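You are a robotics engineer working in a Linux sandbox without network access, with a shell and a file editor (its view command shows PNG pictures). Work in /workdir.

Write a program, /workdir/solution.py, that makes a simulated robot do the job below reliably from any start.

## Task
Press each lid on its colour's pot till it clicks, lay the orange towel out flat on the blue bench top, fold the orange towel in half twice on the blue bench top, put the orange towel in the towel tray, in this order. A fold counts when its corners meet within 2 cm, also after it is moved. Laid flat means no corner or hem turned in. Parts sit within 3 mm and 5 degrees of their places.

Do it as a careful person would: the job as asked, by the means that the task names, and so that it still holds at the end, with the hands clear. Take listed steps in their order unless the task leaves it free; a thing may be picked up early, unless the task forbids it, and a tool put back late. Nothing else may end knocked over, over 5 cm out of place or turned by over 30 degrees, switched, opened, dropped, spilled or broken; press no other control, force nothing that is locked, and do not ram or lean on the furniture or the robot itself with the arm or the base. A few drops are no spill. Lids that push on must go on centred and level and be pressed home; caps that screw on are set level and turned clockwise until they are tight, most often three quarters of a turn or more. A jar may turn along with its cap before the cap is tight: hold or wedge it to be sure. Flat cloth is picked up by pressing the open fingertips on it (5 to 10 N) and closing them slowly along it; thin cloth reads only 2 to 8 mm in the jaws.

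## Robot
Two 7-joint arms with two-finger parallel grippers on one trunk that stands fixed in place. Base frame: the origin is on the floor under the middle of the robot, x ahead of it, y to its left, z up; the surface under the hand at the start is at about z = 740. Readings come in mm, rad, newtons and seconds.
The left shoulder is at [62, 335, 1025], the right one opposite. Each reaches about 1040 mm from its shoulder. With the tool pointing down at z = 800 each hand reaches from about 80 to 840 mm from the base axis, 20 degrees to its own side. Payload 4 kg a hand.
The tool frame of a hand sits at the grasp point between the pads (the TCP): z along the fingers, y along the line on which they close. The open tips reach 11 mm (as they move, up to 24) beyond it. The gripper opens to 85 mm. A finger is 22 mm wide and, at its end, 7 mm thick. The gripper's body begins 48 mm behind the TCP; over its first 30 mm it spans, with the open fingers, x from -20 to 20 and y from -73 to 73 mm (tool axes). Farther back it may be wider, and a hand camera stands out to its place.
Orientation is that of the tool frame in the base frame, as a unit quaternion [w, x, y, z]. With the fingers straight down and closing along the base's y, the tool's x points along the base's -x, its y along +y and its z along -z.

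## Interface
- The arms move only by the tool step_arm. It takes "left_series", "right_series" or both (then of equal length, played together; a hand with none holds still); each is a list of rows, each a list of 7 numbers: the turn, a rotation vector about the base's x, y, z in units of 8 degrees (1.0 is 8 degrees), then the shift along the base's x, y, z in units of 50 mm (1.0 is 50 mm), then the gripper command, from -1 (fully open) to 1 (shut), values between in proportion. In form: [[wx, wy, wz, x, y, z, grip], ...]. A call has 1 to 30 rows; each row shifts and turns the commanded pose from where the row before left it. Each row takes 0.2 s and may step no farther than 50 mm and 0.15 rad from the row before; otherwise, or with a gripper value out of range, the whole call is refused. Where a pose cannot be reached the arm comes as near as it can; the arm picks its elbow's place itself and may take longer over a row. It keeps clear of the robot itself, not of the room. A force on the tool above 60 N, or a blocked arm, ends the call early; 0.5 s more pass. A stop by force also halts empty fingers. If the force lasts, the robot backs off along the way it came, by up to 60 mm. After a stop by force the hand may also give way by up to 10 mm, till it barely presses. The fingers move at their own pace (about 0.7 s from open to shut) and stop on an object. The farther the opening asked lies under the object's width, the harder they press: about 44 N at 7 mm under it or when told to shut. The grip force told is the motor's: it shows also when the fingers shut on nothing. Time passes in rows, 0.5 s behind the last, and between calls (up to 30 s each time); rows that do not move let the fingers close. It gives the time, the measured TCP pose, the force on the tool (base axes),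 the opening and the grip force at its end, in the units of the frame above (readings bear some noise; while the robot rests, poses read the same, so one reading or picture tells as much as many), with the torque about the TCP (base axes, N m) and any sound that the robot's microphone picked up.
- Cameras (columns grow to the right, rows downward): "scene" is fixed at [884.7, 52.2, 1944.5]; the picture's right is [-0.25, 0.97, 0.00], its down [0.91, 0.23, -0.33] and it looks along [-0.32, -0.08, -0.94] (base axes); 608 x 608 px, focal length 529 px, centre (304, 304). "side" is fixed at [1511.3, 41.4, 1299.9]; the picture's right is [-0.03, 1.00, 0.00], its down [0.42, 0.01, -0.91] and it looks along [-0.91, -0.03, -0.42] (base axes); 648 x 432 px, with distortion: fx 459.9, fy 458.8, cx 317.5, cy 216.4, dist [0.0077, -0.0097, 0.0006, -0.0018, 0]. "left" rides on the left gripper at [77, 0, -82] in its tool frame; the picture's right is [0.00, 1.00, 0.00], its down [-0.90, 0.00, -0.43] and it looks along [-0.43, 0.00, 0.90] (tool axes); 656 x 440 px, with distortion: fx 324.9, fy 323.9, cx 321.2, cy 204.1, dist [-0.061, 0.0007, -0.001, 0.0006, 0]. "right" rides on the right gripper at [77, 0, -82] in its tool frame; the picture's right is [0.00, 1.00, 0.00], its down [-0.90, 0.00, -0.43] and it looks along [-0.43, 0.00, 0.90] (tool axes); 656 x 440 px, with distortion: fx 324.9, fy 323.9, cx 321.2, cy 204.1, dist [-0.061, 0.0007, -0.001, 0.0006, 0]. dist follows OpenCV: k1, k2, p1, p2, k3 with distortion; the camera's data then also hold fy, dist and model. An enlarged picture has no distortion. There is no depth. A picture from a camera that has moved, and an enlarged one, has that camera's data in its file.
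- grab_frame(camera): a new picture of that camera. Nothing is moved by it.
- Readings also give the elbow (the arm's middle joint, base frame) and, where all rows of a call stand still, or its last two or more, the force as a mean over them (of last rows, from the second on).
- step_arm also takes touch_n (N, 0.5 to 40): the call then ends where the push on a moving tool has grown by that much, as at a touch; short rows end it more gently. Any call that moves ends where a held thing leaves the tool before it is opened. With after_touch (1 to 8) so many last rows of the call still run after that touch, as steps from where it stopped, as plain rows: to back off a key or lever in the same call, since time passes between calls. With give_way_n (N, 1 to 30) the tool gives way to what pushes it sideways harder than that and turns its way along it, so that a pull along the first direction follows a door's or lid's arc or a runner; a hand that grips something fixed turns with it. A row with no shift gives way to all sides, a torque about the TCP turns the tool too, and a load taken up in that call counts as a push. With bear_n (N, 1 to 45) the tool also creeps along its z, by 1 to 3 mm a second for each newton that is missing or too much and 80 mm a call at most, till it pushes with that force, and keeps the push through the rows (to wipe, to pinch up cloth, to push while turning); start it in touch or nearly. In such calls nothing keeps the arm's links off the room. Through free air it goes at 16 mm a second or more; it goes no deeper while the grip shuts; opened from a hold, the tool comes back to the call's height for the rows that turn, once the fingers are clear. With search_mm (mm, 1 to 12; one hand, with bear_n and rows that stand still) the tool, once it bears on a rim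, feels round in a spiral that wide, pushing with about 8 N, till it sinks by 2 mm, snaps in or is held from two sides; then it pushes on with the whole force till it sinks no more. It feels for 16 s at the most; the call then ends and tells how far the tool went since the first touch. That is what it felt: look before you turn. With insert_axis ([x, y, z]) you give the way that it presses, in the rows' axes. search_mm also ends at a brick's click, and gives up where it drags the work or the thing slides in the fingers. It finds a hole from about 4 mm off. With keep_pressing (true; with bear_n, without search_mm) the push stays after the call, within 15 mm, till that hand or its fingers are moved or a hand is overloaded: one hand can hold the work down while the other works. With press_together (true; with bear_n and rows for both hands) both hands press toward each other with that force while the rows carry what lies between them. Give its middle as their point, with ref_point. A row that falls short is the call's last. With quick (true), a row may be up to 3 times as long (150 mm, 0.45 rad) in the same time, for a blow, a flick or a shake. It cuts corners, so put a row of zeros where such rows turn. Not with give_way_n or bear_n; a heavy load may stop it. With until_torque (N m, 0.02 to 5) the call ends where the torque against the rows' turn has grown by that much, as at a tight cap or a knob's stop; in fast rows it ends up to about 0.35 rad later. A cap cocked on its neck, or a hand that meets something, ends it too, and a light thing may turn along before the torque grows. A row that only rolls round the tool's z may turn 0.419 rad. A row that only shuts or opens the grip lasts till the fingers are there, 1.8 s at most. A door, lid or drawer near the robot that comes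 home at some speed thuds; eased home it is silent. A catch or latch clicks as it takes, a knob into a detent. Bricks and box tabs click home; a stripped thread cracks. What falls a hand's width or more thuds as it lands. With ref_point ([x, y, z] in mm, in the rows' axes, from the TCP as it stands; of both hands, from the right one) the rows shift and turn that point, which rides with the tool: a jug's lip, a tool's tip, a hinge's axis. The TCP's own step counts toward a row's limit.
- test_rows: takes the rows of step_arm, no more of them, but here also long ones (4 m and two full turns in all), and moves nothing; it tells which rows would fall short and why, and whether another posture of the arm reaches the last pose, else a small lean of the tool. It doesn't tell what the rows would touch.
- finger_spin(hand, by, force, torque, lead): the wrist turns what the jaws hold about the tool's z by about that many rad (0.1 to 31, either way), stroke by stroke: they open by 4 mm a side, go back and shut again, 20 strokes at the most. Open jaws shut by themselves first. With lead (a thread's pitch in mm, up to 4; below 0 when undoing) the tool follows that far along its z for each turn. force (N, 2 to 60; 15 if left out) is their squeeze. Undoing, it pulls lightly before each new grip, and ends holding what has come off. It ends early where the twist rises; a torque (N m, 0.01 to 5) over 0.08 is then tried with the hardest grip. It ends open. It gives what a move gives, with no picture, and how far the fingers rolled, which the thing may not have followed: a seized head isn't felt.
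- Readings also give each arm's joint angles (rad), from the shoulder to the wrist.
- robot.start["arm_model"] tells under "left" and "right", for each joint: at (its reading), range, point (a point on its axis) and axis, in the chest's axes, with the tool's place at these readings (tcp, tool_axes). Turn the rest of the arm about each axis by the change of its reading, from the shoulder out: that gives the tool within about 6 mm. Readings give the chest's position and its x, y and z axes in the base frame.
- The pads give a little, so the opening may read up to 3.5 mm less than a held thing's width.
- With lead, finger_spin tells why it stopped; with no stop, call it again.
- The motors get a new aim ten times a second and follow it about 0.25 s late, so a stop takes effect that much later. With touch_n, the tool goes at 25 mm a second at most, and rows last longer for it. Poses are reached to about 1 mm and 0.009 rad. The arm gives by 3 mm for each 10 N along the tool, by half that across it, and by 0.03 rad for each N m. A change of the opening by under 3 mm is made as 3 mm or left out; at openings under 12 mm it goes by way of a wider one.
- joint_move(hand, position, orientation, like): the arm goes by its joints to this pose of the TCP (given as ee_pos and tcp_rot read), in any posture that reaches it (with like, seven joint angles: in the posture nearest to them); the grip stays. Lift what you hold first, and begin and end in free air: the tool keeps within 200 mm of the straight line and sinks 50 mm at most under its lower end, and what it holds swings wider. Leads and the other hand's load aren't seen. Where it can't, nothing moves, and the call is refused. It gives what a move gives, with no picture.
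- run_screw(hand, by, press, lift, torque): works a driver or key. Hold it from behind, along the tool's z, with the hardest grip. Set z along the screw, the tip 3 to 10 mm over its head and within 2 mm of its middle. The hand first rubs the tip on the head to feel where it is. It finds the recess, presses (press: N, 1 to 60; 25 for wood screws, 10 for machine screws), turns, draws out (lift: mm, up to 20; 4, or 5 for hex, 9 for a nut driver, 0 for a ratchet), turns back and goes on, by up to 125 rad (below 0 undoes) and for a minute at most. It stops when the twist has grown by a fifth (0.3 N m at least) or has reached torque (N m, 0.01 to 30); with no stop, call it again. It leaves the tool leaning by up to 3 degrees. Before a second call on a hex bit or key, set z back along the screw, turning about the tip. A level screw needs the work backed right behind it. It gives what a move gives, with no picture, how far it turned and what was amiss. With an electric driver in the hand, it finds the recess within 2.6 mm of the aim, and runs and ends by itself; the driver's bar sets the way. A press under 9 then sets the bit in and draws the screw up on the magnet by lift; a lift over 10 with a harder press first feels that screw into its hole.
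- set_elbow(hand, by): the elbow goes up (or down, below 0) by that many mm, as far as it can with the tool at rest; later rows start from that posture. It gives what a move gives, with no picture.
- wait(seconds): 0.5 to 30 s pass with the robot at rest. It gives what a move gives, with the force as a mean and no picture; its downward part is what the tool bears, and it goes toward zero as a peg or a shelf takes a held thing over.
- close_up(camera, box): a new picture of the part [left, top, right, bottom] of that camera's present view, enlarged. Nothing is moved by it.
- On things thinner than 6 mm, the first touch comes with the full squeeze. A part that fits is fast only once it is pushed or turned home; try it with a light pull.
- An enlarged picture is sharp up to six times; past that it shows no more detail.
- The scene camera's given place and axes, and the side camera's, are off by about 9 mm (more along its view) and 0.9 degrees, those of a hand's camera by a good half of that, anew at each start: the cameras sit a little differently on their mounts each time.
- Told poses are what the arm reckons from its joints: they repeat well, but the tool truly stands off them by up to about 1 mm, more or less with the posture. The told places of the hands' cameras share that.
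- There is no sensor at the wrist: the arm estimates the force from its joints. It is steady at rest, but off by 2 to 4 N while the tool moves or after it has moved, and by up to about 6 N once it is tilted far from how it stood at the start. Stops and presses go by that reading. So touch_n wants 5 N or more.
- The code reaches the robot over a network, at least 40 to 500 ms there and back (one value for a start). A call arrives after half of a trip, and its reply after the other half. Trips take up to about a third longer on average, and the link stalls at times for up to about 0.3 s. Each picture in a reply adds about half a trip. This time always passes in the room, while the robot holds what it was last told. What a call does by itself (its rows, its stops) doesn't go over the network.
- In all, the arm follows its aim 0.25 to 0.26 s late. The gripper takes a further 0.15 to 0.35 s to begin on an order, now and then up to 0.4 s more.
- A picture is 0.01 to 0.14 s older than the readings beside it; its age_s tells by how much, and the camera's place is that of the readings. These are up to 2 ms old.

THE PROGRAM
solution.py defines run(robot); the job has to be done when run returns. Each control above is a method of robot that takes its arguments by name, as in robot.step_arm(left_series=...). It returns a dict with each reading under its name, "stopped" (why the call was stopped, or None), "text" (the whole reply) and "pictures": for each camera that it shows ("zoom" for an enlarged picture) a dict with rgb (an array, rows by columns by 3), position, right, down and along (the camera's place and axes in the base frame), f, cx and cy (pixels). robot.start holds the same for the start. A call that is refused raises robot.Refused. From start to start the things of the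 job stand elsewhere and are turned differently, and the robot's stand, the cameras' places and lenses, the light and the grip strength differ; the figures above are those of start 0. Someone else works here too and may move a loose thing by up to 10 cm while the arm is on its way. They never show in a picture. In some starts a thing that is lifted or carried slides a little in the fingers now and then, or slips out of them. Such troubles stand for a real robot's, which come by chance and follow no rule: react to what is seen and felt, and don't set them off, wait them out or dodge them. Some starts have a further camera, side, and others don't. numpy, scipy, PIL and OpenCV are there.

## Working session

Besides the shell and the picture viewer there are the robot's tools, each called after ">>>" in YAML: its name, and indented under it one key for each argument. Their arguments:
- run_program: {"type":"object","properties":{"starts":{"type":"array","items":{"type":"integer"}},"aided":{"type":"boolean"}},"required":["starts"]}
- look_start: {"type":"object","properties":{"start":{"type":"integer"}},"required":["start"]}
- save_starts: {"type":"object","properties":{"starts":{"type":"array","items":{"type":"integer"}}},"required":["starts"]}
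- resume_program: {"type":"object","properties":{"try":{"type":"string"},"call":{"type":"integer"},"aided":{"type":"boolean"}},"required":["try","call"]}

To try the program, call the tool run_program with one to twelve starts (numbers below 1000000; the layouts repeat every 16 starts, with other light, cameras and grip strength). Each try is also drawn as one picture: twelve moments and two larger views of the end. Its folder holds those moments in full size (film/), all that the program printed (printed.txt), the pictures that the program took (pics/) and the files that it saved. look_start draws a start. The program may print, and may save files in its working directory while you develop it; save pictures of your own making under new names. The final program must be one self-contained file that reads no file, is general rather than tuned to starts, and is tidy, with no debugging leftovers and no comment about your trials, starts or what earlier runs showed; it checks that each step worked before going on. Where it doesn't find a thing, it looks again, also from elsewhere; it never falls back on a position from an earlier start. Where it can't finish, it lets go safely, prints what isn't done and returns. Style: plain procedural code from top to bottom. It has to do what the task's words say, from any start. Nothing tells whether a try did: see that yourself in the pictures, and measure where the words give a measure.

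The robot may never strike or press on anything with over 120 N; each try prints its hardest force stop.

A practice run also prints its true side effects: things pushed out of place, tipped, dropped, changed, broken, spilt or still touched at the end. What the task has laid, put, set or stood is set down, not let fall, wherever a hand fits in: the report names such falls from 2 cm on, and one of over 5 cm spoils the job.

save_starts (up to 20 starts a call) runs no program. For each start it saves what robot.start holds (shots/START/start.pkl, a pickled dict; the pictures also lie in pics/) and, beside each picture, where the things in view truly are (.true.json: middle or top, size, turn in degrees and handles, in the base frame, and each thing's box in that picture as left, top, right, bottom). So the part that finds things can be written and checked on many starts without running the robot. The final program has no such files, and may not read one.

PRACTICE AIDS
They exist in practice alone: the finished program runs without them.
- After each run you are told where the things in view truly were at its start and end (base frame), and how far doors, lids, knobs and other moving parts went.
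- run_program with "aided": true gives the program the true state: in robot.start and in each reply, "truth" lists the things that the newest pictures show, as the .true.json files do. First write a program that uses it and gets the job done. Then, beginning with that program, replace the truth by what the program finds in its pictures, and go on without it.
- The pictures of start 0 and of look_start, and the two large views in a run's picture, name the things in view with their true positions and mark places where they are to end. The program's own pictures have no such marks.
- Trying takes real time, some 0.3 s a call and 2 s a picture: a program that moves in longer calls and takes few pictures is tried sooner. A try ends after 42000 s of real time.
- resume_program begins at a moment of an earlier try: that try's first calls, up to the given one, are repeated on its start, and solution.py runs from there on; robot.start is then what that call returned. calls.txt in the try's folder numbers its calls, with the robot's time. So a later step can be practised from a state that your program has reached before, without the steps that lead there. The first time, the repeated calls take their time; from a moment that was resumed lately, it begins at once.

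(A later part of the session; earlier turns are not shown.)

```bash
cd /workdir && cat dev/lidstat.py && ls && ls runs 2>/dev/null | tail -30
```

```text
import sys,glob,re,json,numpy as np
for run in sorted(glob.glob('/workdir/runs/'+sys.argv[1])):
    n=int(run.split('start')[1]); T={}
    for f in sorted(glob.glob(f'/workdir/shots/{n%16}/pics/*.true.json')): T.update({t['name']:t for t in json.load(open(f))['things']})
    b=T['blue bench top']['top']; pots={c:np.array([b[0]-350+76*(i+1),b[1]-300]) for i,c in enumerate(['red','yellow','green','purple'])}
    cur={}; col=None; out=''; who=''; F=None
    def flush():
        global out
        if out: print(n,col[:3],out)
        out=''
    for l in open(run+'/trace.txt'):
        m=re.match(r'\s+(\w+) pot lid \((\[.*\]), (\d+)\)',l)
        if m: cur[m[1]]=(np.array(eval(m[2])),int(m[3])); continue
        m=re.match(r'\s+r (\[.*?\]) F=(\[.*?\])',l)
        if m: F=eval(m[2]); P=eval(m[1]); continue
        if 'heard' in l: out+=' '+l.split('heard:')[1].strip().upper()
        if l.startswith('## lid'):
            flush(); col=l.split()[2]; e=np.array(re.search(r'\[([^\]]*)\]',l)[1].split(),float); out=f'lidErr {np.round(e-cur[col][0][:2],1)}'
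        if l.startswith('## pot'):
            e=np.array(re.search(r'\[([^\]]*)\]',l)[1].split(),float); out+=f' potErr {np.round(e-pots[col],1)}'
        if re.match(r'\d+ ',l):
            if col and ('set_lid_on' in who and ('touch' in who or 'set_opening' in who or 'press_down' in who)):
                c,t=cur[col]; out+=f" {'T' if 'touch' in who else 'O' if 'set_op' in who else 'p'}({c[0]-pots[col][0]:.0f},{c[1]-pots[col][1]:.0f},{c[2]-780:.0f},{t}|{F[2]:.0f})"
            who=l
        if l.startswith('## tray'): break
    flush()
build.py
dev
pics
runs
shots
solution.py
src
src_028
src_old1
start0
v
019_start1
020_start1
021_start1
022_start1
023_start1
024_start1
025_start1
026_start1
027_start1
028_start32
028_start33
028_start34
028_start35
028_start36
028_start37
028_start38
028_start40
028_start42
028_start45
028_start46
028_start47
029_start1
030_start1
031_start1
032_start1
033_start1
034_start1
035_start1
036_start1
037_start1
```

```bash
cd /workdir && python3 dev/lidstat.py '028*' | cut -c1-220; grep -n -A14 'set_lid_on.*touch' runs/028_start32/trace.txt | head -60 | cut -c1-200
```

```text
32 red lidErr [-1.6  2.4] potErr [-0.6  1. ] T(2,-1,12,0|2) p(2,-1,12,0|7) p(2,-2,10,6|7) p(0,0,6,6|5) p(1,0,5,2|8) p(1,0,4,0|13) O(0,0,5,0|2) SNAP
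32 yel lidErr [-1.5  1.4] potErr [-0.5  0.9] T(1,0,11,2|0) p(1,0,11,2|3) p(1,0,6,3|1) p(1,0,5,3|4) p(1,0,4,3|6) p(1,0,4,3|10) O(0,0,5,0|-0) SNAP
32 gre lidErr [-2.9  1.5] potErr [-0.5  1.1] T(3,1,12,1|1) p(3,1,12,1|4) p(3,0,12,1|10) O(3,-1,8,14|1) SNAP
32 pur lidErr [-2.3  1.5] potErr [-0.4  1.1] T(2,1,12,0|1) p(3,1,12,0|4) p(3,1,12,0|9) p(3,1,11,2|11) O(0,0,5,0|1) SNAP
33 red lidErr [-1.3 -0.7] potErr [ 0.  -1.5] T(1,-2,12,0|0) p(1,-2,12,0|5) p(2,-2,12,1|12) O(0,0,5,0|-0) SNAP
33 yel lidErr [-1.2 -1.3] potErr [-0.4 -1.2] T(1,-2,12,3|-0) p(2,-2,12,2|4) p(2,-1,12,2|8) p(3,-1,11,5|12) O(0,0,5,0|0) SNAP
34 red lidErr [-3.4  1.7] potErr [-1.6  0.9] T(1,2,12,1|1) p(2,2,12,1|5) p(2,2,11,2|8) p(3,1,8,12|9) p(2,1,8,12|12) O(0,0,5,0|0) SNAP
34 yel lidErr [-2.2  0.6]
34 yel lidErr [-2.7  1. ] potErr [-1.3  1.1] T(0,1,5,3|6) p(1,0,4,3|9) p(1,0,4,3|14) O(0,0,5,0|2) SNAP
34 gre lidErr [-2.6  1.5] potErr [-1.5  1.4] T(1,1,12,3|-0) p(1,0,10,3|2) p(1,1,7,3|-0) p(1,0,5,3|2) p(1,0,5,2|6) p(1,0,4,2|10) O(0,0,5,0|0) SNAP
34 pur lidErr [-2.6  2. ] potErr [-1.6  1.5] T(1,1,12,1|1) p(2,1,12,1|3) p(2,1,12,1|8) p(3,2,11,5|9) p(3,1,8,12|10) O(2,1,8,11|1) SNAP
35 red lidErr [-0.6 -1.4] potErr [ 0.4 -1.3] T(1,-1,11,0|-0) p(0,-1,9,0|1) p(0,-1,6,1|1) p(0,-1,5,0|4) p(0,-1,4,0|12) O(0,0,5,0|2) SNAP
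35 yel lidErr [-0.1 -1.9] potErr [ 0.7 -1.3] T(1,-1,11,0|1) p(1,-1,11,1|6) p(0,-1,7,0|2) p(0,-1,5,0|3) p(0,-1,5,0|8) p(0,0,4,0|14) O(0,0,5,0|0) SNAP
35 gre lidErr [-0.5 -1.5] potErr [ 0.9 -1.3] T(0,0,5,1|2) p(0,0,5,0|6) p(0,0,4,0|12) O(0,0,5,0|1) SNAP
35 pur lidErr [-0.3 -2.1] potErr [ 0.9 -1.4] T(0,-1,11,0|-0) p(0,-1,11,0|3) p(0,-1,6,0|0) p(0,-1,5,0|2) p(0,-1,5,0|6) p(0,-1,4,0|10) O(0,0,5,0|-0) SNAP
36 red lidErr [-0.8  0.3] potErr [1.  0.1] T(1,0,11,3|2) p(2,0,11,3|7) p(2,0,10,5|10) O(0,0,5,0|2) SNAP
36 yel lidErr [0.3 0.8] potErr [ 1.1 -0.1] T(1,-1,11,1|2) p(1,-1,9,1|1) p(1,-1,7,1|3) p(1,0,5,1|4) p(1,0,4,1|9) O(0,0,5,0|2) SNAP
36 gre lidErr [ 1.7 -0.5] potErr [1.2 0.2] T(1,0,11,0|2) p(1,0,9,0|0) p(0,0,7,0|3) p(0,0,5,0|3) p(1,0,4,0|9) p(1,0,4,0|12) O(0,0,5,0|2) SNAP
36 pur lidErr [-0.4  0.5] potErr [1.2 0.3] T(2,0,12,1|3) p(2,0,12,1|6) p(3,0,12,1|11) O(-44,-9,-5,101|2)
37 red lidErr [-1.6  2.9] potErr [-0.4  1.4] T(3,-1,12,0|-1) p(3,-1,12,0|4) p(3,-1,11,2|11) O(0,0,5,0|-2) SNAP
37 yel lidErr [-1.9  2.4]
37 yel lidErr [-1.7  1.8] potErr [-0.4  1.6] T(3,1,12,0|2) p(3,1,12,0|6) p(3,0,11,3|11) O(0,0,5,0|1) SNAP
37 gre lidErr [-2.1  2.6] potErr [-0.6  1.9] T(3,2,12,1|-0) p(3,2,12,0|3) p(3,2,12,1|10) O(4,2,8,16|0) SNAP
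37 pur lidErr [-2.2  1.6] potErr [-0.8  2.2] T(2,2,12,0|-0) p(3,2,12,0|3) p(3,2,12,0|8) p(3,2,12,1|11) O(0,0,5,0|-2) SNAP
38 red lidErr [-2.7  0. ] potErr [-1.   0.8] T(2,1,12,0|-1) p(2,1,12,0|4) p(3,1,11,5|9) p(3,1,9,11|8) p(2,0,7,11|11) O(-138,12,-281,48|1) THUD
40 red lidErr [-0.5  0.7] potErr [0.7 0.6] T(2,0,12,0|0) p(2,0,12,0|7) p(2,0,11,3|12) O(0,0,5,0|0) SNAP
40 yel lidErr [0.  0.2] potErr [0.7 0.6] T(1,1,12,0|-1) p(2,1,12,0|4) p(2,1,11,2|11) O(0,0,5,0|-2) SNAP
40 gre lidErr [1.  0.4] potErr [0.7 0.5] T(0,0,5,0|1) p(1,0,5,0|6) p(1,0,4,0|12) O(0,0,5,0|0) SNAP
40 pur lidErr [-0.3  1. ] potErr [0.6 0.4] T(1,0,11,1|0) p(1,0,9,1|-0) p(0,0,6,1|1) p(1,0,5,1|3) p(1,0,5,1|8) p(1,0,5,1|12) O(0,0,5,0|0) SNAP
42 red lidErr [-3.  -0.3] potErr [-1.8 -0.8] T(1,0,11,1|1) p(1,0,11,1|4) p(0,0,6,1|0) p(1,0,5,1|2) p(1,0,5,1|6) p(1,0,4,1|11) O(0,0,5,0|0) SNAP
42 yel lidErr [-2.1 -2. ] potErr [-1.7 -0.8] T(0,0,5,0|1) p(0,0,5,0|4) p(1,0,4,0|10) O(0,0,5,0|0) SNAP
42 gre lidErr [-3.3 -0.5] potErr [-1.8 -0.6] T(1,0,11,0|-2) p(1,0,11,0|2) p(0,0,6,0|-2) p(1,0,5,0|1) p(1,0,5,0|4) p(1,0,4,0|8) p(1,0,4,0|12) O(0,0,5,0|-2) SNAP
42 pur lidErr [-4.  -1.2] potErr [-2.  -0.6] T(1,0,11,1|-1) p(1,0,11,1|2) p(1,0,7,1|-0) p(1,0,5,1|1) p(1,0,5,1|4) p(1,0,4,1|7) p(1,0,4,1|12) O(0,0,5,0|0) SNAP
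45 red lidErr [-2. -1.] potErr [-0.3 -1. ] T(1,-1,11,0|3) p(0,-1,9,0|2) p(0,0,6,0|3) p(0,-1,5,0|5) p(0,-1,4,0|10) O(0,0,5,0|3) SNAP
45 yel lidErr [-0.9 -1.6] potErr [-0.2 -1.1] T(0,-1,12,0|4) p(0,-1,9,0|0) p(0,-1,8,0|3) p(0,-1,5,0|1) p(0,-1,5,0|5) p(0,-1,5,0|9) p(0,-1,4,0|13) O(0,0,5,0|1) SNAP
45 gre lidErr [-0.3 -1.6] potErr [-0.1 -1.2] T(0,0,5,0|3) p(0,-1,5,0|5) p(0,-1,4,0|10) O(0,0,5,0|2) SNAP
45 pur lidErr [-1.3 -1. ] potErr [-0.3 -1.4] T(1,-1,12,1|3) p(1,-1,12,0|6) p(1,-1,11,0|9) O(0,0,5,0|4) SNAP
46 red lidErr [-0.1  0.3] potErr [0.9 0.2] T(1,0,11,0|-0) p(1,0,9,0|0) p(1,0,7,0|1) p(0,0,5,0|1) p(1,0,4,0|10) O(0,0,5,0|1) SNAP
46 yel lidErr [0.7 0.4] potErr [ 1.1 -0.3] T(1,0,11,0|0) p(1,0,11,0|5) p(0,0,6,0|-1) p(0,0,5,0|2) p(1,0,5,0|8) p(1,0,4,0|13) O(0,0,5,0|-0) SNAP
46 gre lidErr [0.5 0.3] potErr [ 1.3 -0.3] T(1,0,10,2|0) p(1,0,10,3|4) p(0,0,6,3|0) p(1,0,5,3|5) p(1,0,5,3|9) O(0,0,5,0|1) SNAP
46 pur lidErr [0.5 0. ] potErr [ 1.5 -0.5] T(1,0,11,4|1) p(1,0,8,4|1) p(0,0,6,4|0) p(1,0,6,4|4) p(1,0,5,3|7) p(1,0,4,2|10) O(0,0,5,0|1) SNAP
47 red lidErr [-0.6 -1.3] potErr [-0.3 -1.3] T(0,-1,5,0|1) p(0,0,5,0|6) p(0,0,4,0|14) O(0,0,5,0|1) SNAP
47 yel lidErr [-1.6 -1.7] potErr [-0.2 -1.3] T(1,-1,11,2|1) p(1,-1,11,1|5) p(1,-1,9,7|6) p(0,0,6,6|7) p(0,0,5,1|8) p(1,0,4,0|14) O(0,0,5,0|2) SNAP
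47 gre lidErr [-1.5 -0.1] potErr [-0.4 -1.1] T(0,0,5,1|3) p(0,0,5,1|6) p(1,0,4,1|11) O(0,0,5,0|2) SNAP
47 pur lidErr [-1.7 -0.1] potErr [-0.7 -0.9] T(0,0,5,0|2) p(1,0,5,0|5) p(1,0,4,0|10) O(0,0,5,0|1) SNAP
109:57 step set_lid_on<cap_pot<cap_pots right=8 touch=6 t=94.6 real=346
110-     r [405.9, -399.5, 809.7] F=[-1.0, 0.8, 2.0] w=48.9 g=31.8 q=[0.2, 0.5, 0.5, 2.2, -0.5, 0.6, -0.2]
111-     !! stopped in row 4 (right hand): the force on the tool changed by as much as was asked; the commanded pose now lies on the row's line, as far along as the tool got
112-     red pot lid ([408.0, -401.0, 792.0], 0)
113-58 step press_down<set_lid_on<cap_pot right=2 t=95.6 real=351
114-     r [406.1, -399.5, 809.6] F=[-1.6, 1.0, 6.7] w=48.9 g=32.0 q=[0.2, 0.5, 0.5, 2.2, -0.5, 0.6, -0.2]
115-59 step press_down<set_lid_on<cap_pot right=2 t=96.6 real=356
116-     r [406.2, -399.9, 807.5] F=[-1.8, -1.2, 6.6] w=48.9 g=32.2 q=[0.2, 0.5, 0.5, 2.2, -0.5, 0.6, -0.2]
117-     red pot lid ([408.0, -402.0, 790.0], 6)
118-60 step press_down<set_lid_on<cap_pot right=2 t=97.6 real=363
119-     r [404.9, -398.2, 804.0] F=[-3.5, 0.7, 5.2] w=48.9 g=32.0 q=[0.2, 0.5, 0.5, 2.2, -0.5, 0.5, -0.2]
120-     red pot lid ([406.0, -400.0, 786.0], 6)
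121-61 step press_down<set_lid_on<cap_pot right=2 t=98.6 real=369
122-     r [404.9, -398.4, 802.7] F=[-4.5, 0.9, 7.7] w=48.9 g=31.9 q=[0.2, 0.5, 0.5, 2.2, -0.5, 0.5, -0.2]
123-     red pot lid ([407.0, -400.0, 785.0], 2)
--
182:86 step set_lid_on<cap_pot<cap_pots right=8 touch=6 t=128.4 real=502
183-     r [481.0, -399.4, 808.1] F=[0.9, -0.1, 0.3] w=48.3 g=31.2 q=[0.0, 0.6, 0.3, 1.9, -0.3, 0.7, 0.3]
184-     !! stopped in row 6 (right hand): the force on the tool changed by as much as was asked; the commanded pose now lies on the row's line, as far along as the tool got
185-     yellow pot lid ([483.0, -400.0, 791.0], 2)
186-87 step press_down<set_lid_on<cap_pot right=2 t=129.4 real=508
187-     r [481.3, -399.5, 807.8] F=[-0.3, -0.6, 3.2] w=48.3 g=31.5 q=[0.0, 0.6, 0.3, 1.9, -0.3, 0.7, 0.3]
188-88 step press_down<set_lid_on<cap_pot right=2 t=130.4 real=514
189-     r [480.8, -399.5, 803.1] F=[-1.0, -0.4, 0.7] w=48.3 g=31.5 q=[0.0, 0.6, 0.3, 1.9, -0.3, 0.7, 0.3]
190-     yellow pot lid ([483.0, -400.0, 786.0], 3)
191-89 step press_down<set_lid_on<cap_pot right=2 t=131.4 real=519
192-     r [480.7, -399.5, 802.3] F=[-1.9, -0.3, 3.6] w=48.3 g=31.3 q=[0.0, 0.6, 0.3, 1.9, -0.3, 0.6, 0.3]
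193-     yellow pot lid ([483.0, -400.0, 785.0], 3)
194-90 step press_down<set_lid_on<cap_pot right=2 t=132.4 real=524
195-     r [480.6, -399.4, 801.5] F=[-2.7, -0.3, 5.9] w=48.3 g=31.1 q=[0.0, 0.6, 0.3, 1.9, -0.3, 0.6, 0.3]
196-     yellow pot lid ([483.0, -400.0, 784.0], 3)
--
268:125 step set_lid_on<cap_pot<cap_pots right=8 touch=6 t=180.4 real=717
269-     r [557.8, -398.8, 809.3] F=[-0.6, 1.6, 1.0] w=48.9 g=31.3 q=[0.2, 0.8, 0.6, 1.6, -0.6, 0.9, 0.5]
270-     !! stopped in row 5 (right hand): the force on the tool changed by as much as was asked; the commanded pose now lies on the row's line, as far along as the tool got
271-     green pot lid ([561.0, -399.0, 792.0], 1)
272-126 step press_down<set_lid_on<cap_pot right=2 t=181.4 real=721
273-     r [557.7, -398.8, 809.3] F=[0.1, 1.9, 4.4] w=48.9 g=31.6 q=[0.2, 0.8, 0.6, 1.6, -0.6, 0.9, 0.5]
274-127 step press_down<set_lid_on<cap_pot right=2 t=182.4 real=727
275-     r [558.1, -399.0, 809.0] F=[-0.9, 2.2, 9.5] w=48.9 g=32.0 q=[0.2, 0.8, 0.6, 1.6, -0.6, 0.9, 0.5]
276-     green pot lid ([561.0, -400.0, 792.0], 1)
277-128 step set_opening<set_lid_on<cap_pot right=1 t=184.0 real=733
278-     r [557.9, -399.0, 809.0] F=[-0.7, 1.4, 0.7] w=63.9 g=0.1 q=[0.2, 0.8, 0.6, 1.6, -0.6, 0.9, 0.5]
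279-     green pot lid ([561.0, -401.0, 788.0], 14)
280-129 step set_lid_on<cap_pot<cap_pots right=1 t=184.9 real=737
281-     r [557.2, -398.5, 849.7] F=[0.4, 0.1, 1.0] w=63.9 g=0.0 q=[0.3, 0.7, 0.7, 1.6, -0.5, 1.0, 0.4]
282-130 step travel<press_lid_home<cap_pot right=1 t=186.3 real=742
--
331:150 step set_lid_on<cap_pot<cap_pots right=8 touch=6 t=212.5 real=862
332-     r [633.5, -398.8, 810.3] F=[0.3, 0.8, 1.3] w=48.3 g=31.5 q=[0.2, 0.9, 0.6, 1.3, -0.6, 1.1, 0.4]
333-     !! stopped in row 5 (right hand): the force on the tool changed by as much as was asked; the commanded pose now lies on the row's line, as far along as the tool got
334-     purple pot lid ([636.0, -399.0, 792.0], 0)
335-151 step press_down<set_lid_on<cap_pot right=2 t=213.5 real=866
336-     r [633.7, -398.7, 810.3] F=[-0.4, 0.9, 4.4] w=48.3 g=31.6 q=[0.2, 0.9, 0.6, 1.3, -0.6, 1.1, 0.4]
337-     purple pot lid ([637.0, -399.0, 792.0], 0)
338-152 step press_down<set_lid_on<cap_pot right=2 t=214.5 real=872
339-     r [634.0, -398.8, 810.2] F=[-0.1, 1.2, 8.7] w=48.3 g=31.4 q=[0.2, 0.9, 0.6, 1.3, -0.6, 1.1, 0.4]
340-153 step press_down<set_lid_on<cap_pot right=2 t=215.5 real=876
341-     r [634.5, -398.8, 809.7] F=[-0.3, 1.0, 11.1] w=48.3 g=31.6 q=[0.2, 0.9, 0.6, 1.3, -0.6, 1.1, 0.4]
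342-     purple pot lid ([637.0, -399.0, 791.0], 2)
```

```bash
cd /workdir && nproc && grep -E '^[0-9]+ ' runs/037_start1/trace.txt | sed -E 's/ (left|right)_?[a-z]*=[0-9]+//g' | cut -c1-110 | head -60; cat dev/story.py
```

```text
2
1 step  t=267.2 real=10
2 step  touch=6 t=268.8 real=23
3 step work_fingers bear_=9 t=278.2 real=177
4 step  t=280.0 real=206
5 step set_opening t=282.0 real=224
6 grab pics camer=left
7 grab pics camer=right
8 step  touch=6 t=284.0 real=243
9 step work_fingers bear_=7 t=293.4 real=370
10 step  t=294.8 real=392
11 grab pics camer=left
12 grab pics camer=right
13 step carry<hoist t=296.2 real=417
14 step carry<hoist t=299.5 real=472
15 step carry t=301.0 real=493
16 step carry t=305.1 real=558
17 step  t=306.9 real=583
18 grab pics camer=left
19 grab pics camer=right
20 step travel<park<look_down t=311.3 real=596
21 step travel<look<look_down t=314.5 real=602
22 step snap<look<look_down t=315.3 real=604
23 grab snap<look<look_down<overview camer=left
24 step travel t=319.6 real=613
25 step travel t=323.8 real=620
26 step  t=325.4 real=627
27 grab pics camer=left
28 grab pics camer=right
29 step  t=333.7 real=752
30 step  t=334.9 real=773
31 grab pics camer=left
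32 grab pics camer=right
33 step carry<hoist<lay_in_tray t=336.4 real=797
34 step carry<hoist<lay_in_tray t=341.3 real=869
35 step carry<lay_in_tray t=343.7 real=896
36 step carry<lay_in_tray t=347.5 real=954
37 step leave_crease<lay_in_tray t=349.8 real=983
38 grab pics camer=left
39 grab pics camer=right
40 step travel<park<look_down t=355.9 real=999
41 step travel<look<look_down t=359.1 real=1007
42 step snap<look<look_down t=359.9 real=1009
43 grab snap<look<look_down<overview camer=left
"""story.py RUNGLOB: the towel part of a trace, short"""
import sys,glob,re,numpy as np
for run in sorted(glob.glob('/workdir/runs/'+sys.argv[1])):
    print('==',run[14:]); t=0; n=0; on=False; tw=None; pre=None; ex=''; head=''
    for l in open(run+'/trace.txt'):
        l=l.rstrip(); m=re.search(r' t=([\d.]+)',l)
        if m: t=float(m[1])
        if re.match(r'\d+ ',l): n=int(l.split()[0]); head=l.split()[2]
        if l.startswith('     towel'): tw=np.array(eval(l[11:l.index('open')]))
        if l.startswith('## tray'): on=True
        if not on and 'all' not in sys.argv: continue
        c=lambda x:re.sub(r'array|np.float64|\s+(?=[\s\],])|\.(?=[,\] ])|(?<=\[) +','',x)
        if l.startswith('## examine'):
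            f=re.findall(r'\]\), array\(\[([^\]]*)\]',l); ex=round(max(map(float,f[0].split(','))),1) if f else None
        elif l.startswith('## pinched'):
            p=np.array(re.search(r'\[([^\]]*)\]',l)[1].split(),float); d=np.linalg.norm(tw[:,:2]-p,axis=1) if tw is not None else [0]
            w=l.split(' w ')[1].split(); print(f'   {n} t{t:.0f} pinch {l.split()[2][0]} c{np.argmin(d)}@{min(d):.0f} flaw {ex} w {w[0]} lean {w[4]} tw {w[6]}'); ex=''
        elif l.startswith('## LOST'): print(n,f't{t:.0f} LOST',re.findall(r'in (\w+)',l))
        elif l.startswith('## peaks'): print('  ',n,'peaks',re.findall(r'\), ([\d.]+), (?:np.float64\()?(-?[\d.]+)\)?, (\d+)\)',l)[:3])
        elif l.startswith('## taut'): print('  ',l[3:].split('[')[0])
        elif l.startswith('## REPORT'):
            if 'overview' in l or 'smoothed' in l: o=eval(l[l.index('[['):]); print('  ',n,l[10:l.index('[[')],[q[2] for q in o])
        elif l.startswith('## shape'):
            x=c(l[9:]); sz=re.findall(r'\[([^\]]*)\]',x)
            if float(sz[-1].split()[0])<60 and float(x.split()[-1])<7 and x!=pre: print('      shape',x)
            pre=x
        elif l.startswith('## undist'):
            if min(eval(l[15:].replace('None','0')))<.97: print('  ',n,c(l[3:]))
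        elif l.startswith(('## ACTION','## STAGE','## strip','## tray','## keeper','## strokes','REF')): print(n,f't{t:.0f}',c(l[3:])[:110])
        elif '!!' in l and 'changed by as much' not in l and 'pushes with' not in l: print('  ',n,head[:40],l.strip()[3:130])
```

```bash
cd /workdir && python3 dev/story.py '028*' | cut -c1-170 | head -230
```

```text
== 028_start32
168 t237 tray [636 305] -8 [301 240]
171 t240 strip 321.0 [-369 166]
   177 overview hems 125 209 sides 189 92 diag 107 287 top 807.0 open 0.31  [1, 3, 1, 1]
177 t245 ACTION []
   185 t263 pinch r c3@27 flaw 0.5 w 2.4 lean 1 tw -176
   197 t291 pinch l c1@65 flaw 0.3 w 1.2 lean 0 tw 134
   206 t314 pinch l c1@47 flaw 0.4 w 1.5 lean 0 tw 134
   215 t332 pinch l c1@37 flaw 0.6 w 0.0 lean 0 tw 129
   224 t355 pinch l c1@69 flaw 2.9 w 5.7 lean 0 tw 90
224 t355 keeper right 0.49 normal
   taut True 369 
   235 peaks [('0.7', '0.99', '231'), ('1.3', '0.32', '375'), ('1.3', '0.19', '364')]
   242 t392 pinch l c2@20 flaw 0.6 w 2.4 lean 1 tw -178
   taut False 257 
   255 overview hems 292 292 sides 357 351 diag 451 466 top 747.0 open 0.8  [7, 1, -92, -93]
      shape [492 -97] 2 [332.6 285.2] [1.3 6.2] [2.5 1.4 1.4 2.3] 1.4
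255 t422 ACTION draw
   265 overview hems 286 296 sides 436 436 diag 520 528 top 748.0 open 1.0  [5, 1, 1, 1]
      shape [555 -104] 1 [431.4 286.6] [2.4 6.4] [0.7 2.9 3.7 0.7] 1.5
265 t445 STAGE flat
   274 t465 pinch l c2@198 flaw  w 6.0 lean 4 tw 180
   274 t465 pinch r c3@197 flaw  w 6.0 lean 4 tw -180
   285 overview hems 294 298 sides 9 4 diag 295 297 top 753.0 open 0.5  [9, 2, 1, 1]
285 t486 STAGE fold1
      shape [457 -101] -90 [290.2 214.3] [3.1 0.7] [2.2 2.3 0.7 0.9] 1.2
   294 t508 pinch l c1@132 flaw  w 6.9 lean 1 tw 0
   294 t508 pinch r c2@226 flaw  w 2.1 lean 12 tw -180
   300 overview hems 290 293 sides 9 3 diag 290 293 top 750.0 open 0.5  [9, 2, 1, 1]
      shape [458 -99] -89 [287.5 213.4] [5.8 1.1] [4.5 2.5 0.2 1.4] 1.3
   309 t543 pinch l c2@131 flaw  w 6.3 lean 0 tw 0
   309 t543 pinch r c2@232 flaw  w 6.3 lean 12 tw 180
   320 overview hems 23 21 sides 12 12 diag 24 24 top 766.0 open 0.28  [10, 1, 2, 1]
320 t564 STAGE fold2
323 t570 tray [636 306] -7 [301 241]
      shape [453 -53] -2 [222.8 144.9] [14.5 6.6] [1.2 1.8 11.8 5.6] 2.5
   332 t586 pinch l c1@127 flaw  w 8.1 lean 1 tw 0
   332 t586 pinch r c1@217 flaw  w 6.9 lean 12 tw -180
   340 travel<park<look_down right hand out of reach, approached as far as the arm can: row 1 (row 1: the arm would meet the other arm; short by 20.0 mm and
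   341 travel<park<look_down right hand out of reach, approached as far as the arm can: row 1 (row 1: the arm would meet the other arm; short by 41.0 mm and
   346 overview hems 97 5 sides 19 103 diag 23 104 top 765.0 open 0.27  [5, 9, 7, 5]
      shape [638 301] 3 [220.7 148.1] [19.2 0.9] [11 3.1 0.7 3.4] 1.5
346 t615 STAGE tray
   351 smoothed hems 100 5 sides 19 105 diag 23 106 top 764.0 open 0.27  [5, 10, 7, 5]
   354 overview hems 100 5 sides 19 105 diag 23 106 top 764.0 open 0.27  [5, 10, 7, 5]
== 028_start33
== 028_start34
179 t236 tray [601 439] 12 [300 240]
182 t241 strip 321.0 [-218 291]
   188 overview hems 123 224 sides 200 91 diag 97 302 top 798.0 open 0.3  [1, 14, 4, 1]
188 t246 ACTION [[(([711, 78]), 1.2), (([510, 208]), 0.5)], [(([510, 208]), 0.5), (([707, 76]), 2.0)]]
   194 undisturbed [(0.993), (0.691)]
194 t258 LOST ['pinch', 'touch_down']
   206 overview hems 123 224 sides 200 90 diag 96 302 top 796.0 open 0.3  [1, 14, 5, 1]
206 t280 ACTION []
   214 t301 pinch r c3@21 flaw 0.4 w 2.6 lean 0 tw 179
   226 t327 pinch l c1@47 flaw 0.4 w 1.9 lean 1 tw 133
226 t327 keeper right 0.38 normal
   taut False 390 
   237 peaks [('0.5', '0.62', '417'), ('0.5', '1.0', '244'), ('1.2', '-0.97', '46')]
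   244 t361 pinch l c2@19 flaw 0.5 w 2.6 lean 1 tw -179
   taut False 258 
   257 overview hems 294 293 sides 355 353 diag 458 462 top 753.0 open 0.81  [13, 2, -93, -93]
      shape [490 37] 0 [333.9 289.2] [0.3 8.3] [3.8 0.5 1.5 1.1] 1.1
257 t392 ACTION draw
   267 overview hems 290 296 sides 432 432 diag 522 522 top 753.0 open 1.0  [13, 2, 1, 1]
      shape [555 38] 0 [432.2 288.9] [4.3 0.3] [2.7 3.1 3.1 0.5] 1.3
267 t415 STAGE flat
   276 t432 pinch l c2@190 flaw  w 2.6 lean 4 tw -180
   276 t432 pinch r c3@198 flaw  w 2.6 lean 4 tw -180
   287 overview hems 294 297 sides 13 12 diag 299 292 top 756.0 open 0.52  [15, 4, 1, 2]
287 t452 STAGE fold1
      shape [455 38] -90 [293.8 216.4] [2.9 0.2] [2 4.6 4 0.5] 1.2
   296 t475 pinch l c1@128 flaw  w 5.8 lean 0 tw 0
   296 t475 pinch r c2@232 flaw  w 6.7 lean 13 tw -180
   307 overview hems 40 122 sides 139 134 diag 167 135 top 772.0 open 0.36  [12, 1, 1, 2]
307 t498 STAGE fold2
310 t502 tray [602 433] 12 [300 229]
310 t502 LOST ['see_to_towel', 'put_in_tray']
   319 overview hems 40 122 sides 139 134 diag 167 135 top 772.0 open 0.36  [12, 1, 1, 2]
319 t516 ACTION []
   326 t536 pinch l c2@55 flaw 2.3 w 6.4 lean 0 tw 150
338 t576 LOST ['take_hem_by_triangle', 'take_lowest_corner']
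   344 overview hems 156 44 sides 80 72 diag 85 90 top 800.0 open 0.21  [6, 8, 1, 15]
344 t588 ACTION []
   352 t614 pinch r c2@33 flaw 2.9 w 8.3 lean 0 tw -90
364 t653 LOST ['take_hem_by_triangle', 'take_lowest_corner']
== 028_start35
186 t293 tray [441 380] 11 [300 240]
189 t298 strip 222.0 [-221 233]
   192 overview hems 87 182 sides 153 112 diag 111 235 top 792.0 open 0.25  [1, 8, 27, 1]
192 t301 ACTION []
   200 t323 pinch r c3@19 flaw 0.7 w 2.1 lean 0 tw 13
   213 t363 pinch l c1@43 flaw 2.1 w 4.5 lean 0 tw 90
213 t363 keeper right 0.65 normal
   taut False 387 
   224 peaks [('1.2', '0.49', '22'), ('2.2', '-0.57', '144'), ('2.4', '-0.89', '129')]
   237 t431 pinch l c1@8 flaw 1.8 w 3.6 lean 0 tw 90
237 t431 keeper left 1.79 normal
   taut False 392 
   248 peaks [('0.5', '0.98', '216'), ('1.1', '-0.12', '399'), ('1.2', '-0.79', '39')]
   255 t477 pinch r c0@19 flaw 0.5 w 3.3 lean 0 tw 177
   taut True 230 
   268 overview hems 277 286 sides 387 353 diag 483 445 top 756.0 open 0.86  [-47, -73, 2, 16]
      shape [399 30] 6 [366.1 287.5] [34 5.2] [0.2 5.2 3.6 5.9] 3.0
268 t512 ACTION draw
   278 overview hems 285 284 sides 430 430 diag 518 514 top 756.0 open 0.98  [1, 1, 2, 16]
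      shape [525 10] -1 [428.6 289.3] [1.9 0.7] [1.3 7 3 5.7] 1.5
278 t540 STAGE flat
   284 undisturbed [(0.839), (1.0)]
284 t550 LOST ['pinch', 'touch_down']
   293 overview hems 285 284 sides 430 430 diag 518 514 top 756.0 open 0.98  [1, 1, 2, 16]
      shape [525 11] -1 [428.3 289] [1.9 0.9] [1.8 7 3.5 5] 1.4
293 t570 STAGE flat
   299 undisturbed [(0.849), (1.0)]
299 t581 LOST ['pinch', 'touch_down']
   308 overview hems 285 284 sides 430 430 diag 518 514 top 756.0 open 0.98  [1, 1, 2, 16]
      shape [525 11] -1 [428.3 289.2] [1.5 0.1] [0.9 6.8 3.2 5.2] 1.4
308 t603 STAGE flat
   314 undisturbed [(0.935), (1.0)]
314 t614 LOST ['pinch', 'touch_down']
== 028_start36
== 028_start37
185 t287 tray [524 335] 20 [299 239]
188 t292 strip 272.0 [-318 170]
   194 overview hems 88 211 sides 179 144 diag 134 263 top 790.0 open 0.28  [1, 11, 1, 1]
194 t298 ACTION []
   201 work_fingers<pinch<take_corner stopped in row 9 (left hand): the held thing left the tool; the commanded pose is now the measured one
   201 t314 pinch l c0@38 flaw 1.0 w 4.7 lean 1 tw -171
   213 t346 pinch r c2@37 flaw 1.9 w 3.6 lean 0 tw -90
213 t346 keeper left 0.97 normal
   taut True 341 
   224 peaks [('0.9', '0.5', '349'), ('1.0', '0.88', '227'), ('1.1', '0.0', '252')]
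237 t416 LOST ['take_hem_by_triangle', 'take_lowest_corner']
   243 overview hems 49 92 sides 94 98 diag 114 52 top 795.0 open 0.24  [29, 1, 1, 7]
243 t428 ACTION []
   245 travel<look<take_corner right hand out of reach, approached as far as the arm can: row 11 (row 11: joint 1 at its end (1 is at the shoulder); short by 
   254 t465 pinch r c0@39 flaw 0.4 w 3.1 lean 0 tw 173
   266 t501 pinch l c2@5 flaw 0.7 w 6.8 lean 1 tw 50
266 t501 keeper right 0.44 normal
   taut True 331 
   275 travel<look<take_other_end_of_hem left hand out of reach, approached as far as the arm can: row 15 (row 15: the arm would meet the other arm; short by 22.0 mm an
276 t527 USED joint_move it found no way there; nothing moved
   278 peaks [('0.8', '0.94', '155'), ('0.9', '-0.1', '323'), ('1.2', '0.7', '380')]
   291 t574 pinch l c2@23 flaw 0.7 w 5.2 lean 0 tw 170
291 t574 keeper left 0.67 normal
   taut False 385 
   302 peaks [('0.8', '-0.09', '335'), ('0.9', '1.0', '87'), ('1.2', '-0.52', '319')]
   315 t643 pinch r c0@23 flaw 0.5 w 5.7 lean 0 tw -171
315 t643 keeper right 0.54 mirror
   taut False 390 
   326 peaks [('0.7', '1.0', '191'), ('0.8', '-0.13', '338'), ('1.5', '-0.99', '26')]
   330 travel<touch_down left hand out of reach, approached as far as the arm can: row 2 (row 2: the arm would meet the other arm; short by 15.0 mm and 
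   331 travel<touch_down left hand out of reach, approached as far as the arm can: row 1 (row 1: the arm would meet the other arm; short by 26.0 mm and 
331 t676 USED joint_move it found no way there; nothing moved
331 t676 LOST ['pinch', 'touch_down']
   333 withdraw<let_go<put_down left hand out of reach, approached as far as the arm can: row 1 (row 1: the arm would meet the other arm; short by 17.0 mm and 
== 028_start38
== 028_start40
163 t252 tray [531 253] 24 [300 241]
166 t256 strip 223.0 [-369 82]
   174 overview hems 86 191 sides 176 128 diag 105 259 top 800.0 open 0.26  [1, 15, 1, 1]
174 t279 ACTION []
   181 t299 pinch l c0@50 flaw 1.2 w 4.5 lean 1 tw 175
   193 t332 pinch r c2@63 flaw 0.4 w 2.0 lean 1 tw -135
193 t332 keeper left 0.66 normal
   taut True 345 
   204 peaks [('0.4', '0.92', '256'), ('1.2', '-0.36', '321'), ('1.2', '0.26', '345')]
   211 t380 pinch r c1@21 flaw 0.4 w 2.5 lean 0 tw 177
   taut False 259 
   224 overview hems 263 229 sides 114 361 diag 272 357 top 771.0 open 0.67  [1, -54, 2, 1]
224 t413 ACTION []
   232 t434 pinch l c2@30 flaw 0.6 w 2.5 lean 0 tw -5
   239 travel<look<take_corner right hand out of reach, approached as far as the arm can: row 8 (row 8: joint 4 at its end (1 is at the shoulder); short by 5.
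240 t455 USED joint_move it found no way there; nothing moved
   246 t474 pinch r c0@50 flaw 0.3 w 5.3 lean 0 tw -134
246 t474 keeper left 0.6 normal
   taut False 391 
   257 peaks [('0.3', '-0.11', '333'), ('0.7', '1.0', '224'), ('1.2', '-0.88', '39')]
   264 t514 pinch r c3@22 flaw 0.5 w 2.5 lean 0 tw -179
   taut False 255 
   277 overview hems 292 289 sides 395 383 diag 482 489 top 749.0 open 0.88  [3, 1, -58, -53]
      shape [408 -145] -1 [374.8 288.1] [5.9 3.3] [2.2 0.9 0.2 4.6] 1.3
277 t546 ACTION draw
   287 overview hems 291 297 sides 430 437 diag 524 523 top 749.0 open 1.0  [3, 1, 1, 2]
      shape [522 -141] -1 [431.8 290.2] [2.5 2.3] [2.5 5 0.9 4] 1.3
287 t574 STAGE flat
   296 t602 pinch l c2@197 flaw  w 4.5 lean 4 tw 180
   296 t602 pinch r c3@195 flaw  w 4.5 lean 4 tw -180
   307 overview hems 295 298 sides 6 11 diag 303 290 top 756.0 open 0.52  [3, 1, 1, 1]
307 t627 STAGE fold1
      shape [456 -143] 90 [295.8 215.4] [5.7 1.7] [3.5 11.3 4.1 8] 1.2
   316 t650 pinch l c1@129 flaw  w 3.9 lean 0 tw 0
   316 t650 pinch r c2@233 flaw  w 6.4 lean 12 tw -180
   327 overview hems 44 85 sides 157 83 diag 127 120 top 781.0 open 0.32  [2, 1, 1, 1]
327 t673 STAGE fold2
330 t677 tray [531 253] 24 [300 240]
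330 t677 LOST ['see_to_towel', 'put_in_tray']
== 028_start42
180 t264 tray [670 258] 1 [297 236]
183 t268 strip 370.0 [-321 137]
   186 overview hems 86 184 sides 160 127 diag 91 245 top 795.0 open 0.28  [1, 18, 1, 1]
186 t270 ACTION [[(([474, 36]), 0.6), (([688, -40]), 0.9)], [(([688, -40]), 0.9), (([474, 36]), 0.6)]]
   192 undisturbed [(0.989), (0.736)]
192 t284 LOST ['pinch', 'touch_down']
   201 overview hems 86 184 sides 160 127 diag 91 245 top 795.0 open 0.28  [1, 18, 1, 1]
201 t304 ACTION []
   209 t329 pinch r c3@5 flaw 0.7 w 4.3 lean 0 tw -171
   221 t362 pinch l c1@22 flaw 0.5 w 2.9 lean 4 tw 132
221 t362 keeper right 0.68 normal
   taut True 346 
   232 peaks [('0.4', '-0.01', '333'), ('1.2', '-1.0', '36'), ('1.3', '1.0', '220')]
   239 t400 pinch l c2@23 flaw 1.3 w 2.3 lean 0 tw 175
   taut True 233 
   252 overview hems 292 274 sides 338 352 diag 456 436 top 757.0 open 0.8  [4, 17, -93, -82]
      shape [536 -94] 0 [332.7 287] [3 5.2] [3.3 0.1 0.6 2.4] 1.6
252 t431 ACTION draw
   262 overview hems 289 293 sides 437 436 diag 527 522 top 749.0 open 1.0  [4, 6, 1, 1]
      shape [606 -89] -1 [430.6 288] [4.1 3] [3.8 1.3 6.7 1.4] 1.4
262 t456 STAGE flat
   271 t476 pinch l c2@177 flaw  w 1.7 lean 4 tw -180
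   271 t476 pinch r c3@187 flaw  w 2.0 lean 4 tw 180
   277 overview hems 292 293 sides 400 383 diag 492 486 top 757.0 open 0.9  [4, 7, 1, 1]
      shape [610 -88] -4 [387.4 288.7] [18.3 1.1] [1.5 1.9 7.3 5.5] 1.9
   280 overview hems 292 293 sides 400 383 diag 492 486 top 757.0 open 0.9  [4, 7, 1, 1]
      shape [610 -88] -4 [387.4 288.8] [18 1.3] [1.5 1.8 7.3 5.4] 1.9
   283 overview hems 292 293 sides 400 383 diag 492 486 top 757.0 open 0.9  [4, 7, 1, 1]
283 t501 LOST ['see_to_towel', 'fold_across']
   289 overview hems 292 293 sides 400 383 diag 492 486 top 757.0 open 0.9  [4, 7, 1, 1]
      shape [610 -88] -4 [387.3 288.7] [17.9 1.1] [1.3 2 7.2 5.2] 2.0
```

```bash
cd /workdir && python3 dev/story.py '028_start4[5-7]' | cut -c1-170; cat dev/exp12.py | head -20
```

```text
== 028_start45
161 t233 tray [570 153] 4 [301 241]
164 t238 strip 370.0 [-421 23]
   172 overview hems 92 205 sides 159 99 diag 100 246 top 799.0 open 0.27  [1, 27, 1, 1]
172 t261 ACTION []
   179 t284 pinch l c1@4 flaw 1.2 w 7.1 lean 16 tw -3
   191 t320 pinch r c2@59 flaw 1.2 w 6.1 lean 0 tw -176
191 t320 keeper right 1.12 mirror
   taut True 356 
   202 peaks [('0.4', '0.96', '106'), ('1.4', '-0.2', '354'), ('1.5', '-0.81', '59')]
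   215 t388 pinch l c0@28 flaw 0.9 w 3.1 lean 24 tw -7
215 t388 keeper left 0.93 normal
   taut True 349 
   226 peaks [('0.5', '0.47', '418'), ('0.7', '0.97', '152'), ('1.5', '0.07', '379')]
   239 t452 pinch r c2@43 flaw 1.3 w 4.1 lean 0 tw 17
239 t452 keeper right 0.94 normal
   240 carry<lay_as_triangle<take_hem_by_triang stopped in row 3 (right hand): the held thing left the tool; the commanded pose is now the measured one
240 t454 LOST ['lay_as_triangle', 'carry']
   253 overview hems 28 51 sides 140 162 diag 159 142 top 789.0 open 0.19  [29, 1, 11, 7]
253 t481 ACTION []
   261 t505 pinch l c3@27 flaw 1.8 w 5.1 lean 27 tw -27
   273 t542 pinch r c1@46 flaw 1.1 w 5.4 lean 1 tw -43
273 t542 keeper left 0.96 normal
   taut True 344 
   284 peaks [('0.5', '0.13', '339'), ('0.6', '0.93', '128'), ('1.2', '0.62', '355')]
   297 t607 pinch r c1@28 flaw 1.4 w 4.4 lean 0 tw 3
297 t607 keeper right 1.26 normal
   taut True 350 
   306 travel<look<take_other_end_of_hem left hand out of reach, approached as far as the arm can: row 22 (row 22: the arm would meet the other arm; short by 9.0 mm and
307 t634 USED joint_move it found no way there; nothing moved
   309 peaks [('0.4', '1.0', '164'), ('0.6', '-0.01', '317'), ('1.5', '-1.0', '55')]
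   322 t671 pinch l c3@20 flaw 0.4 w 2.7 lean 10 tw -173
322 t671 keeper left 0.43 mirror
   taut False 389 
   334 peaks [('0.7', '0.99', '150'), ('1.1', '0.11', '362'), ('1.2', '1.0', '360')]
334 t699 LOST ['spread_towel', 'take_hem_by_triangle']
== 028_start46
175 t234 tray [576 277] -13 [301 240]
178 t239 strip 272.0 [-370 126]
   186 overview hems 122 195 sides 207 81 diag 93 275 top 797.0 open 0.29  [1, 1, 1, 1]
186 t259 ACTION []
   194 t281 pinch r c1@19 flaw 0.5 w 5.0 lean 0 tw -7
   206 t308 pinch l c3@58 flaw 0.6 w 7.6 lean 0 tw 137
206 t308 keeper right 0.48 normal
   taut False 387 
   215 travel<look<take_other_end_of_hem left hand out of reach, approached as far as the arm can: row 9 (row 9: the arm would meet the other arm; short by 29.0 mm and 
216 t330 USED joint_move it found no way there; nothing moved
   218 peaks [('0.4', '0.99', '240'), ('0.7', '-0.09', '329'), ('0.9', '0.9', '408')]
   222 travel<touch_down left hand out of reach, approached as far as the arm can: row 3 (row 3: the arm would meet the other arm; short by 16.0 mm and 
   223 travel<touch_down left hand out of reach, approached as far as the arm can: row 1 (row 1: the arm would meet the other arm; short by 30.0 mm and 
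223 t336 USED joint_move it found no way there; nothing moved
223 t336 LOST ['pinch', 'touch_down']
   225 withdraw<let_go<put_down left hand out of reach, approached as far as the arm can: row 2 (row 2: the arm would meet the other arm; short by 8.0 mm and 0
   236 overview hems 126 154 sides 192 284 diag 159 291 top 793.0 open 0.32  [1, 1, 19, 1]
236 t371 ACTION []
   243 t383 pinch l c1@88 flaw 0.7 w 4.3 lean 0 tw -178
   255 t414 pinch r c3@43 flaw 0.7 w 5.8 lean 0 tw -140
255 t414 keeper left 0.74 normal
   taut True 340 
   266 peaks [('0.6', '0.26', '342'), ('1.2', '-0.45', '61'), ('1.5', '0.38', '357')]
   279 t475 pinch r c3@17 flaw 2.2 w 6.1 lean 0 tw -90
279 t475 keeper right 2.24 normal
   taut True 347 
   290 peaks [('1.1', '-0.01', '322'), ('1.1', '0.59', '39'), ('1.6', '0.81', '362')]
   303 t533 pinch l c0@68 flaw 1.3 w 7.6 lean 1 tw -172
303 t533 keeper left 0.91 mirror
   taut True 363 
   314 peaks [('1.3', '0.3', '367'), ('1.4', '0.97', '70'), ('1.9', '0.76', '39')]
314 t557 LOST ['spread_towel', 'take_hem_by_triangle']
   324 overview hems 109 66 sides 162 148 diag 220 114 top 794.0 open 0.21  [14, 27, 2, 19]
324 t582 ACTION []
   331 t593 pinch r c2@41 flaw 1.1 w 2.9 lean 0 tw -16
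   343 t624 pinch l c0@50 flaw 1.2 w 4.3 lean 0 tw 162
343 t624 keeper right 1.04 normal
   taut False 385 
   352 travel<look<take_other_end_of_hem left hand out of reach, approached as far as the arm can: row 9 (row 9: the arm would meet the other arm; short by 32.0 mm and 
353 t647 USED joint_move it found no way there; nothing moved
   355 peaks [('1.5', '-0.69', '83'), ('1.5', '0.96', '214'), ('1.9', '0.87', '85')]
   368 t680 pinch l c0@13 flaw 2.3 w 9.4 lean 0 tw 90
368 t680 keeper left 2.26 mirror
   taut True 373 
   379 peaks [('0.9', '0.42', '383'), ('1.5', '-0.06', '313'), ('1.9', '-0.74', '30')]
   392 t743 pinch r c2@28 flaw 1.1 w 5.0 lean 0 tw -157
392 t743 keeper right 1.14 mirror
   taut False 386 
   403 peaks [('1.4', '0.21', '390'), ('1.5', '1.0', '154'), ('1.5', '0.95', '46')]
403 t767 LOST ['spread_towel', 'take_hem_by_triangle']
== 028_start47
172 t286 tray [597 359] 27 [300 240]
175 t292 strip 321.0 [-321 184]
   178 overview hems 86 212 sides 185 103 diag 95 268 top 802.0 open 0.28  [1, 6, 1, 1]
178 t296 ACTION []
   186 t323 pinch r c3@24 flaw 0.4 w 4.1 lean 0 tw -175
   198 t359 pinch l c1@73 flaw 0.4 w 6.7 lean 0 tw 133
198 t359 keeper right 0.41 normal
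   taut True 374 
   209 peaks [('0.5', '-0.09', '331'), ('0.6', '0.98', '234'), ('1.5', '-0.88', '35')]
   216 t405 pinch l c2@22 flaw 0.5 w 3.5 lean 0 tw 177
   taut False 256 
   229 overview hems 290 293 sides 353 349 diag 451 461 top 755.0 open 0.79  [15, 1, -92, -92]
      shape [490 -63] 2 [331.5 283.8] [1 4.7] [4.5 1.8 3.1 4.6] 1.7
229 t438 ACTION draw
   239 overview hems 286 296 sides 429 436 diag 519 524 top 755.0 open 0.99  [15, 1, 1, 3]
      shape [557 -67] -1 [430.6 286.5] [5 5.9] [2.6 2.1 3.2 2.4] 1.8
239 t464 STAGE flat
   248 t487 pinch l c2@198 flaw  w 2.3 lean 4 tw 180
   248 t487 pinch r c3@196 flaw  w 2.9 lean 4 tw 180
   259 overview hems 291 297 sides 14 8 diag 298 290 top 756.0 open 0.5  [16, 2, 2, 2]
259 t512 STAGE fold1
      shape [456 -69] -89 [290.3 214.4] [3.3 3.7] [4.6 3.7 0.8 0.5] 1.8
   268 t536 pinch l c1@127 flaw  w 4.9 lean 0 tw 0
   268 t536 pinch r c0@234 flaw  w 7.5 lean 12 tw 180
   279 overview hems 15 119 sides 164 99 diag 98 174 top 792.0 open 0.31  [10, 3, 1, 1]
279 t560 STAGE fold2
282 t566 tray [597 359] 27 [300 240]
282 t566 LOST ['see_to_towel', 'put_in_tray']
   288 overview hems 15 119 sides 164 99 diag 98 174 top 792.0 open 0.31  [10, 3, 1, 1]
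288 t581 ACTION []
   295 t604 pinch l c3@25 flaw 0.5 w 3.5 lean 0 tw -180
   307 t636 pinch r c0@40 flaw 0.9 w 2.0 lean 0 tw -47
307 t636 keeper left 0.5 normal
   taut True 321 
   318 peaks [('0.4', '0.99', '216'), ('0.5', '0.51', '423'), ('1.4', '0.05', '373')]
   325 t682 pinch r c2@18 flaw 2.0 w 5.2 lean 0 tw 180
   taut False 257 
OPENING, OFFSET, FORCE = 40, -2, 9
def run(robot):
    dev_start(robot,True)
    centre,along=np.array([519.7,17.0]),heading(-50.2)
    line=left_of(along)
    grips=grips_along(centre+OFFSET*left_of(line),line,FOLDED_ONCE[1])
    poses=pressing_poses(grips,OPENING)
    move({h:shifted(poses[h],[0,0,130]) for h in HANDS},{h:shifted(poses[h],[0,0,14]) for h in HANDS})
    move(poses,step=5,touch_n=6); rel('down')
    work_fingers(HANDS,0,FORCE,{}); rel('closed')
    for up in (3,2,2,5):
        move({h:shifted(aim[h],[0,0,up]) for h in HANDS},step=2); rel(f'up {up}')
    pics()
    for hand,(place,closing,lead) in grips.items(): state["twist"][hand]=angle_of(lead)-aim[hand][5]
    mid,span,ln=held_line()
    move(both_holding(mid,175,span,ln),step=25); rel('hanging'); pics()
```

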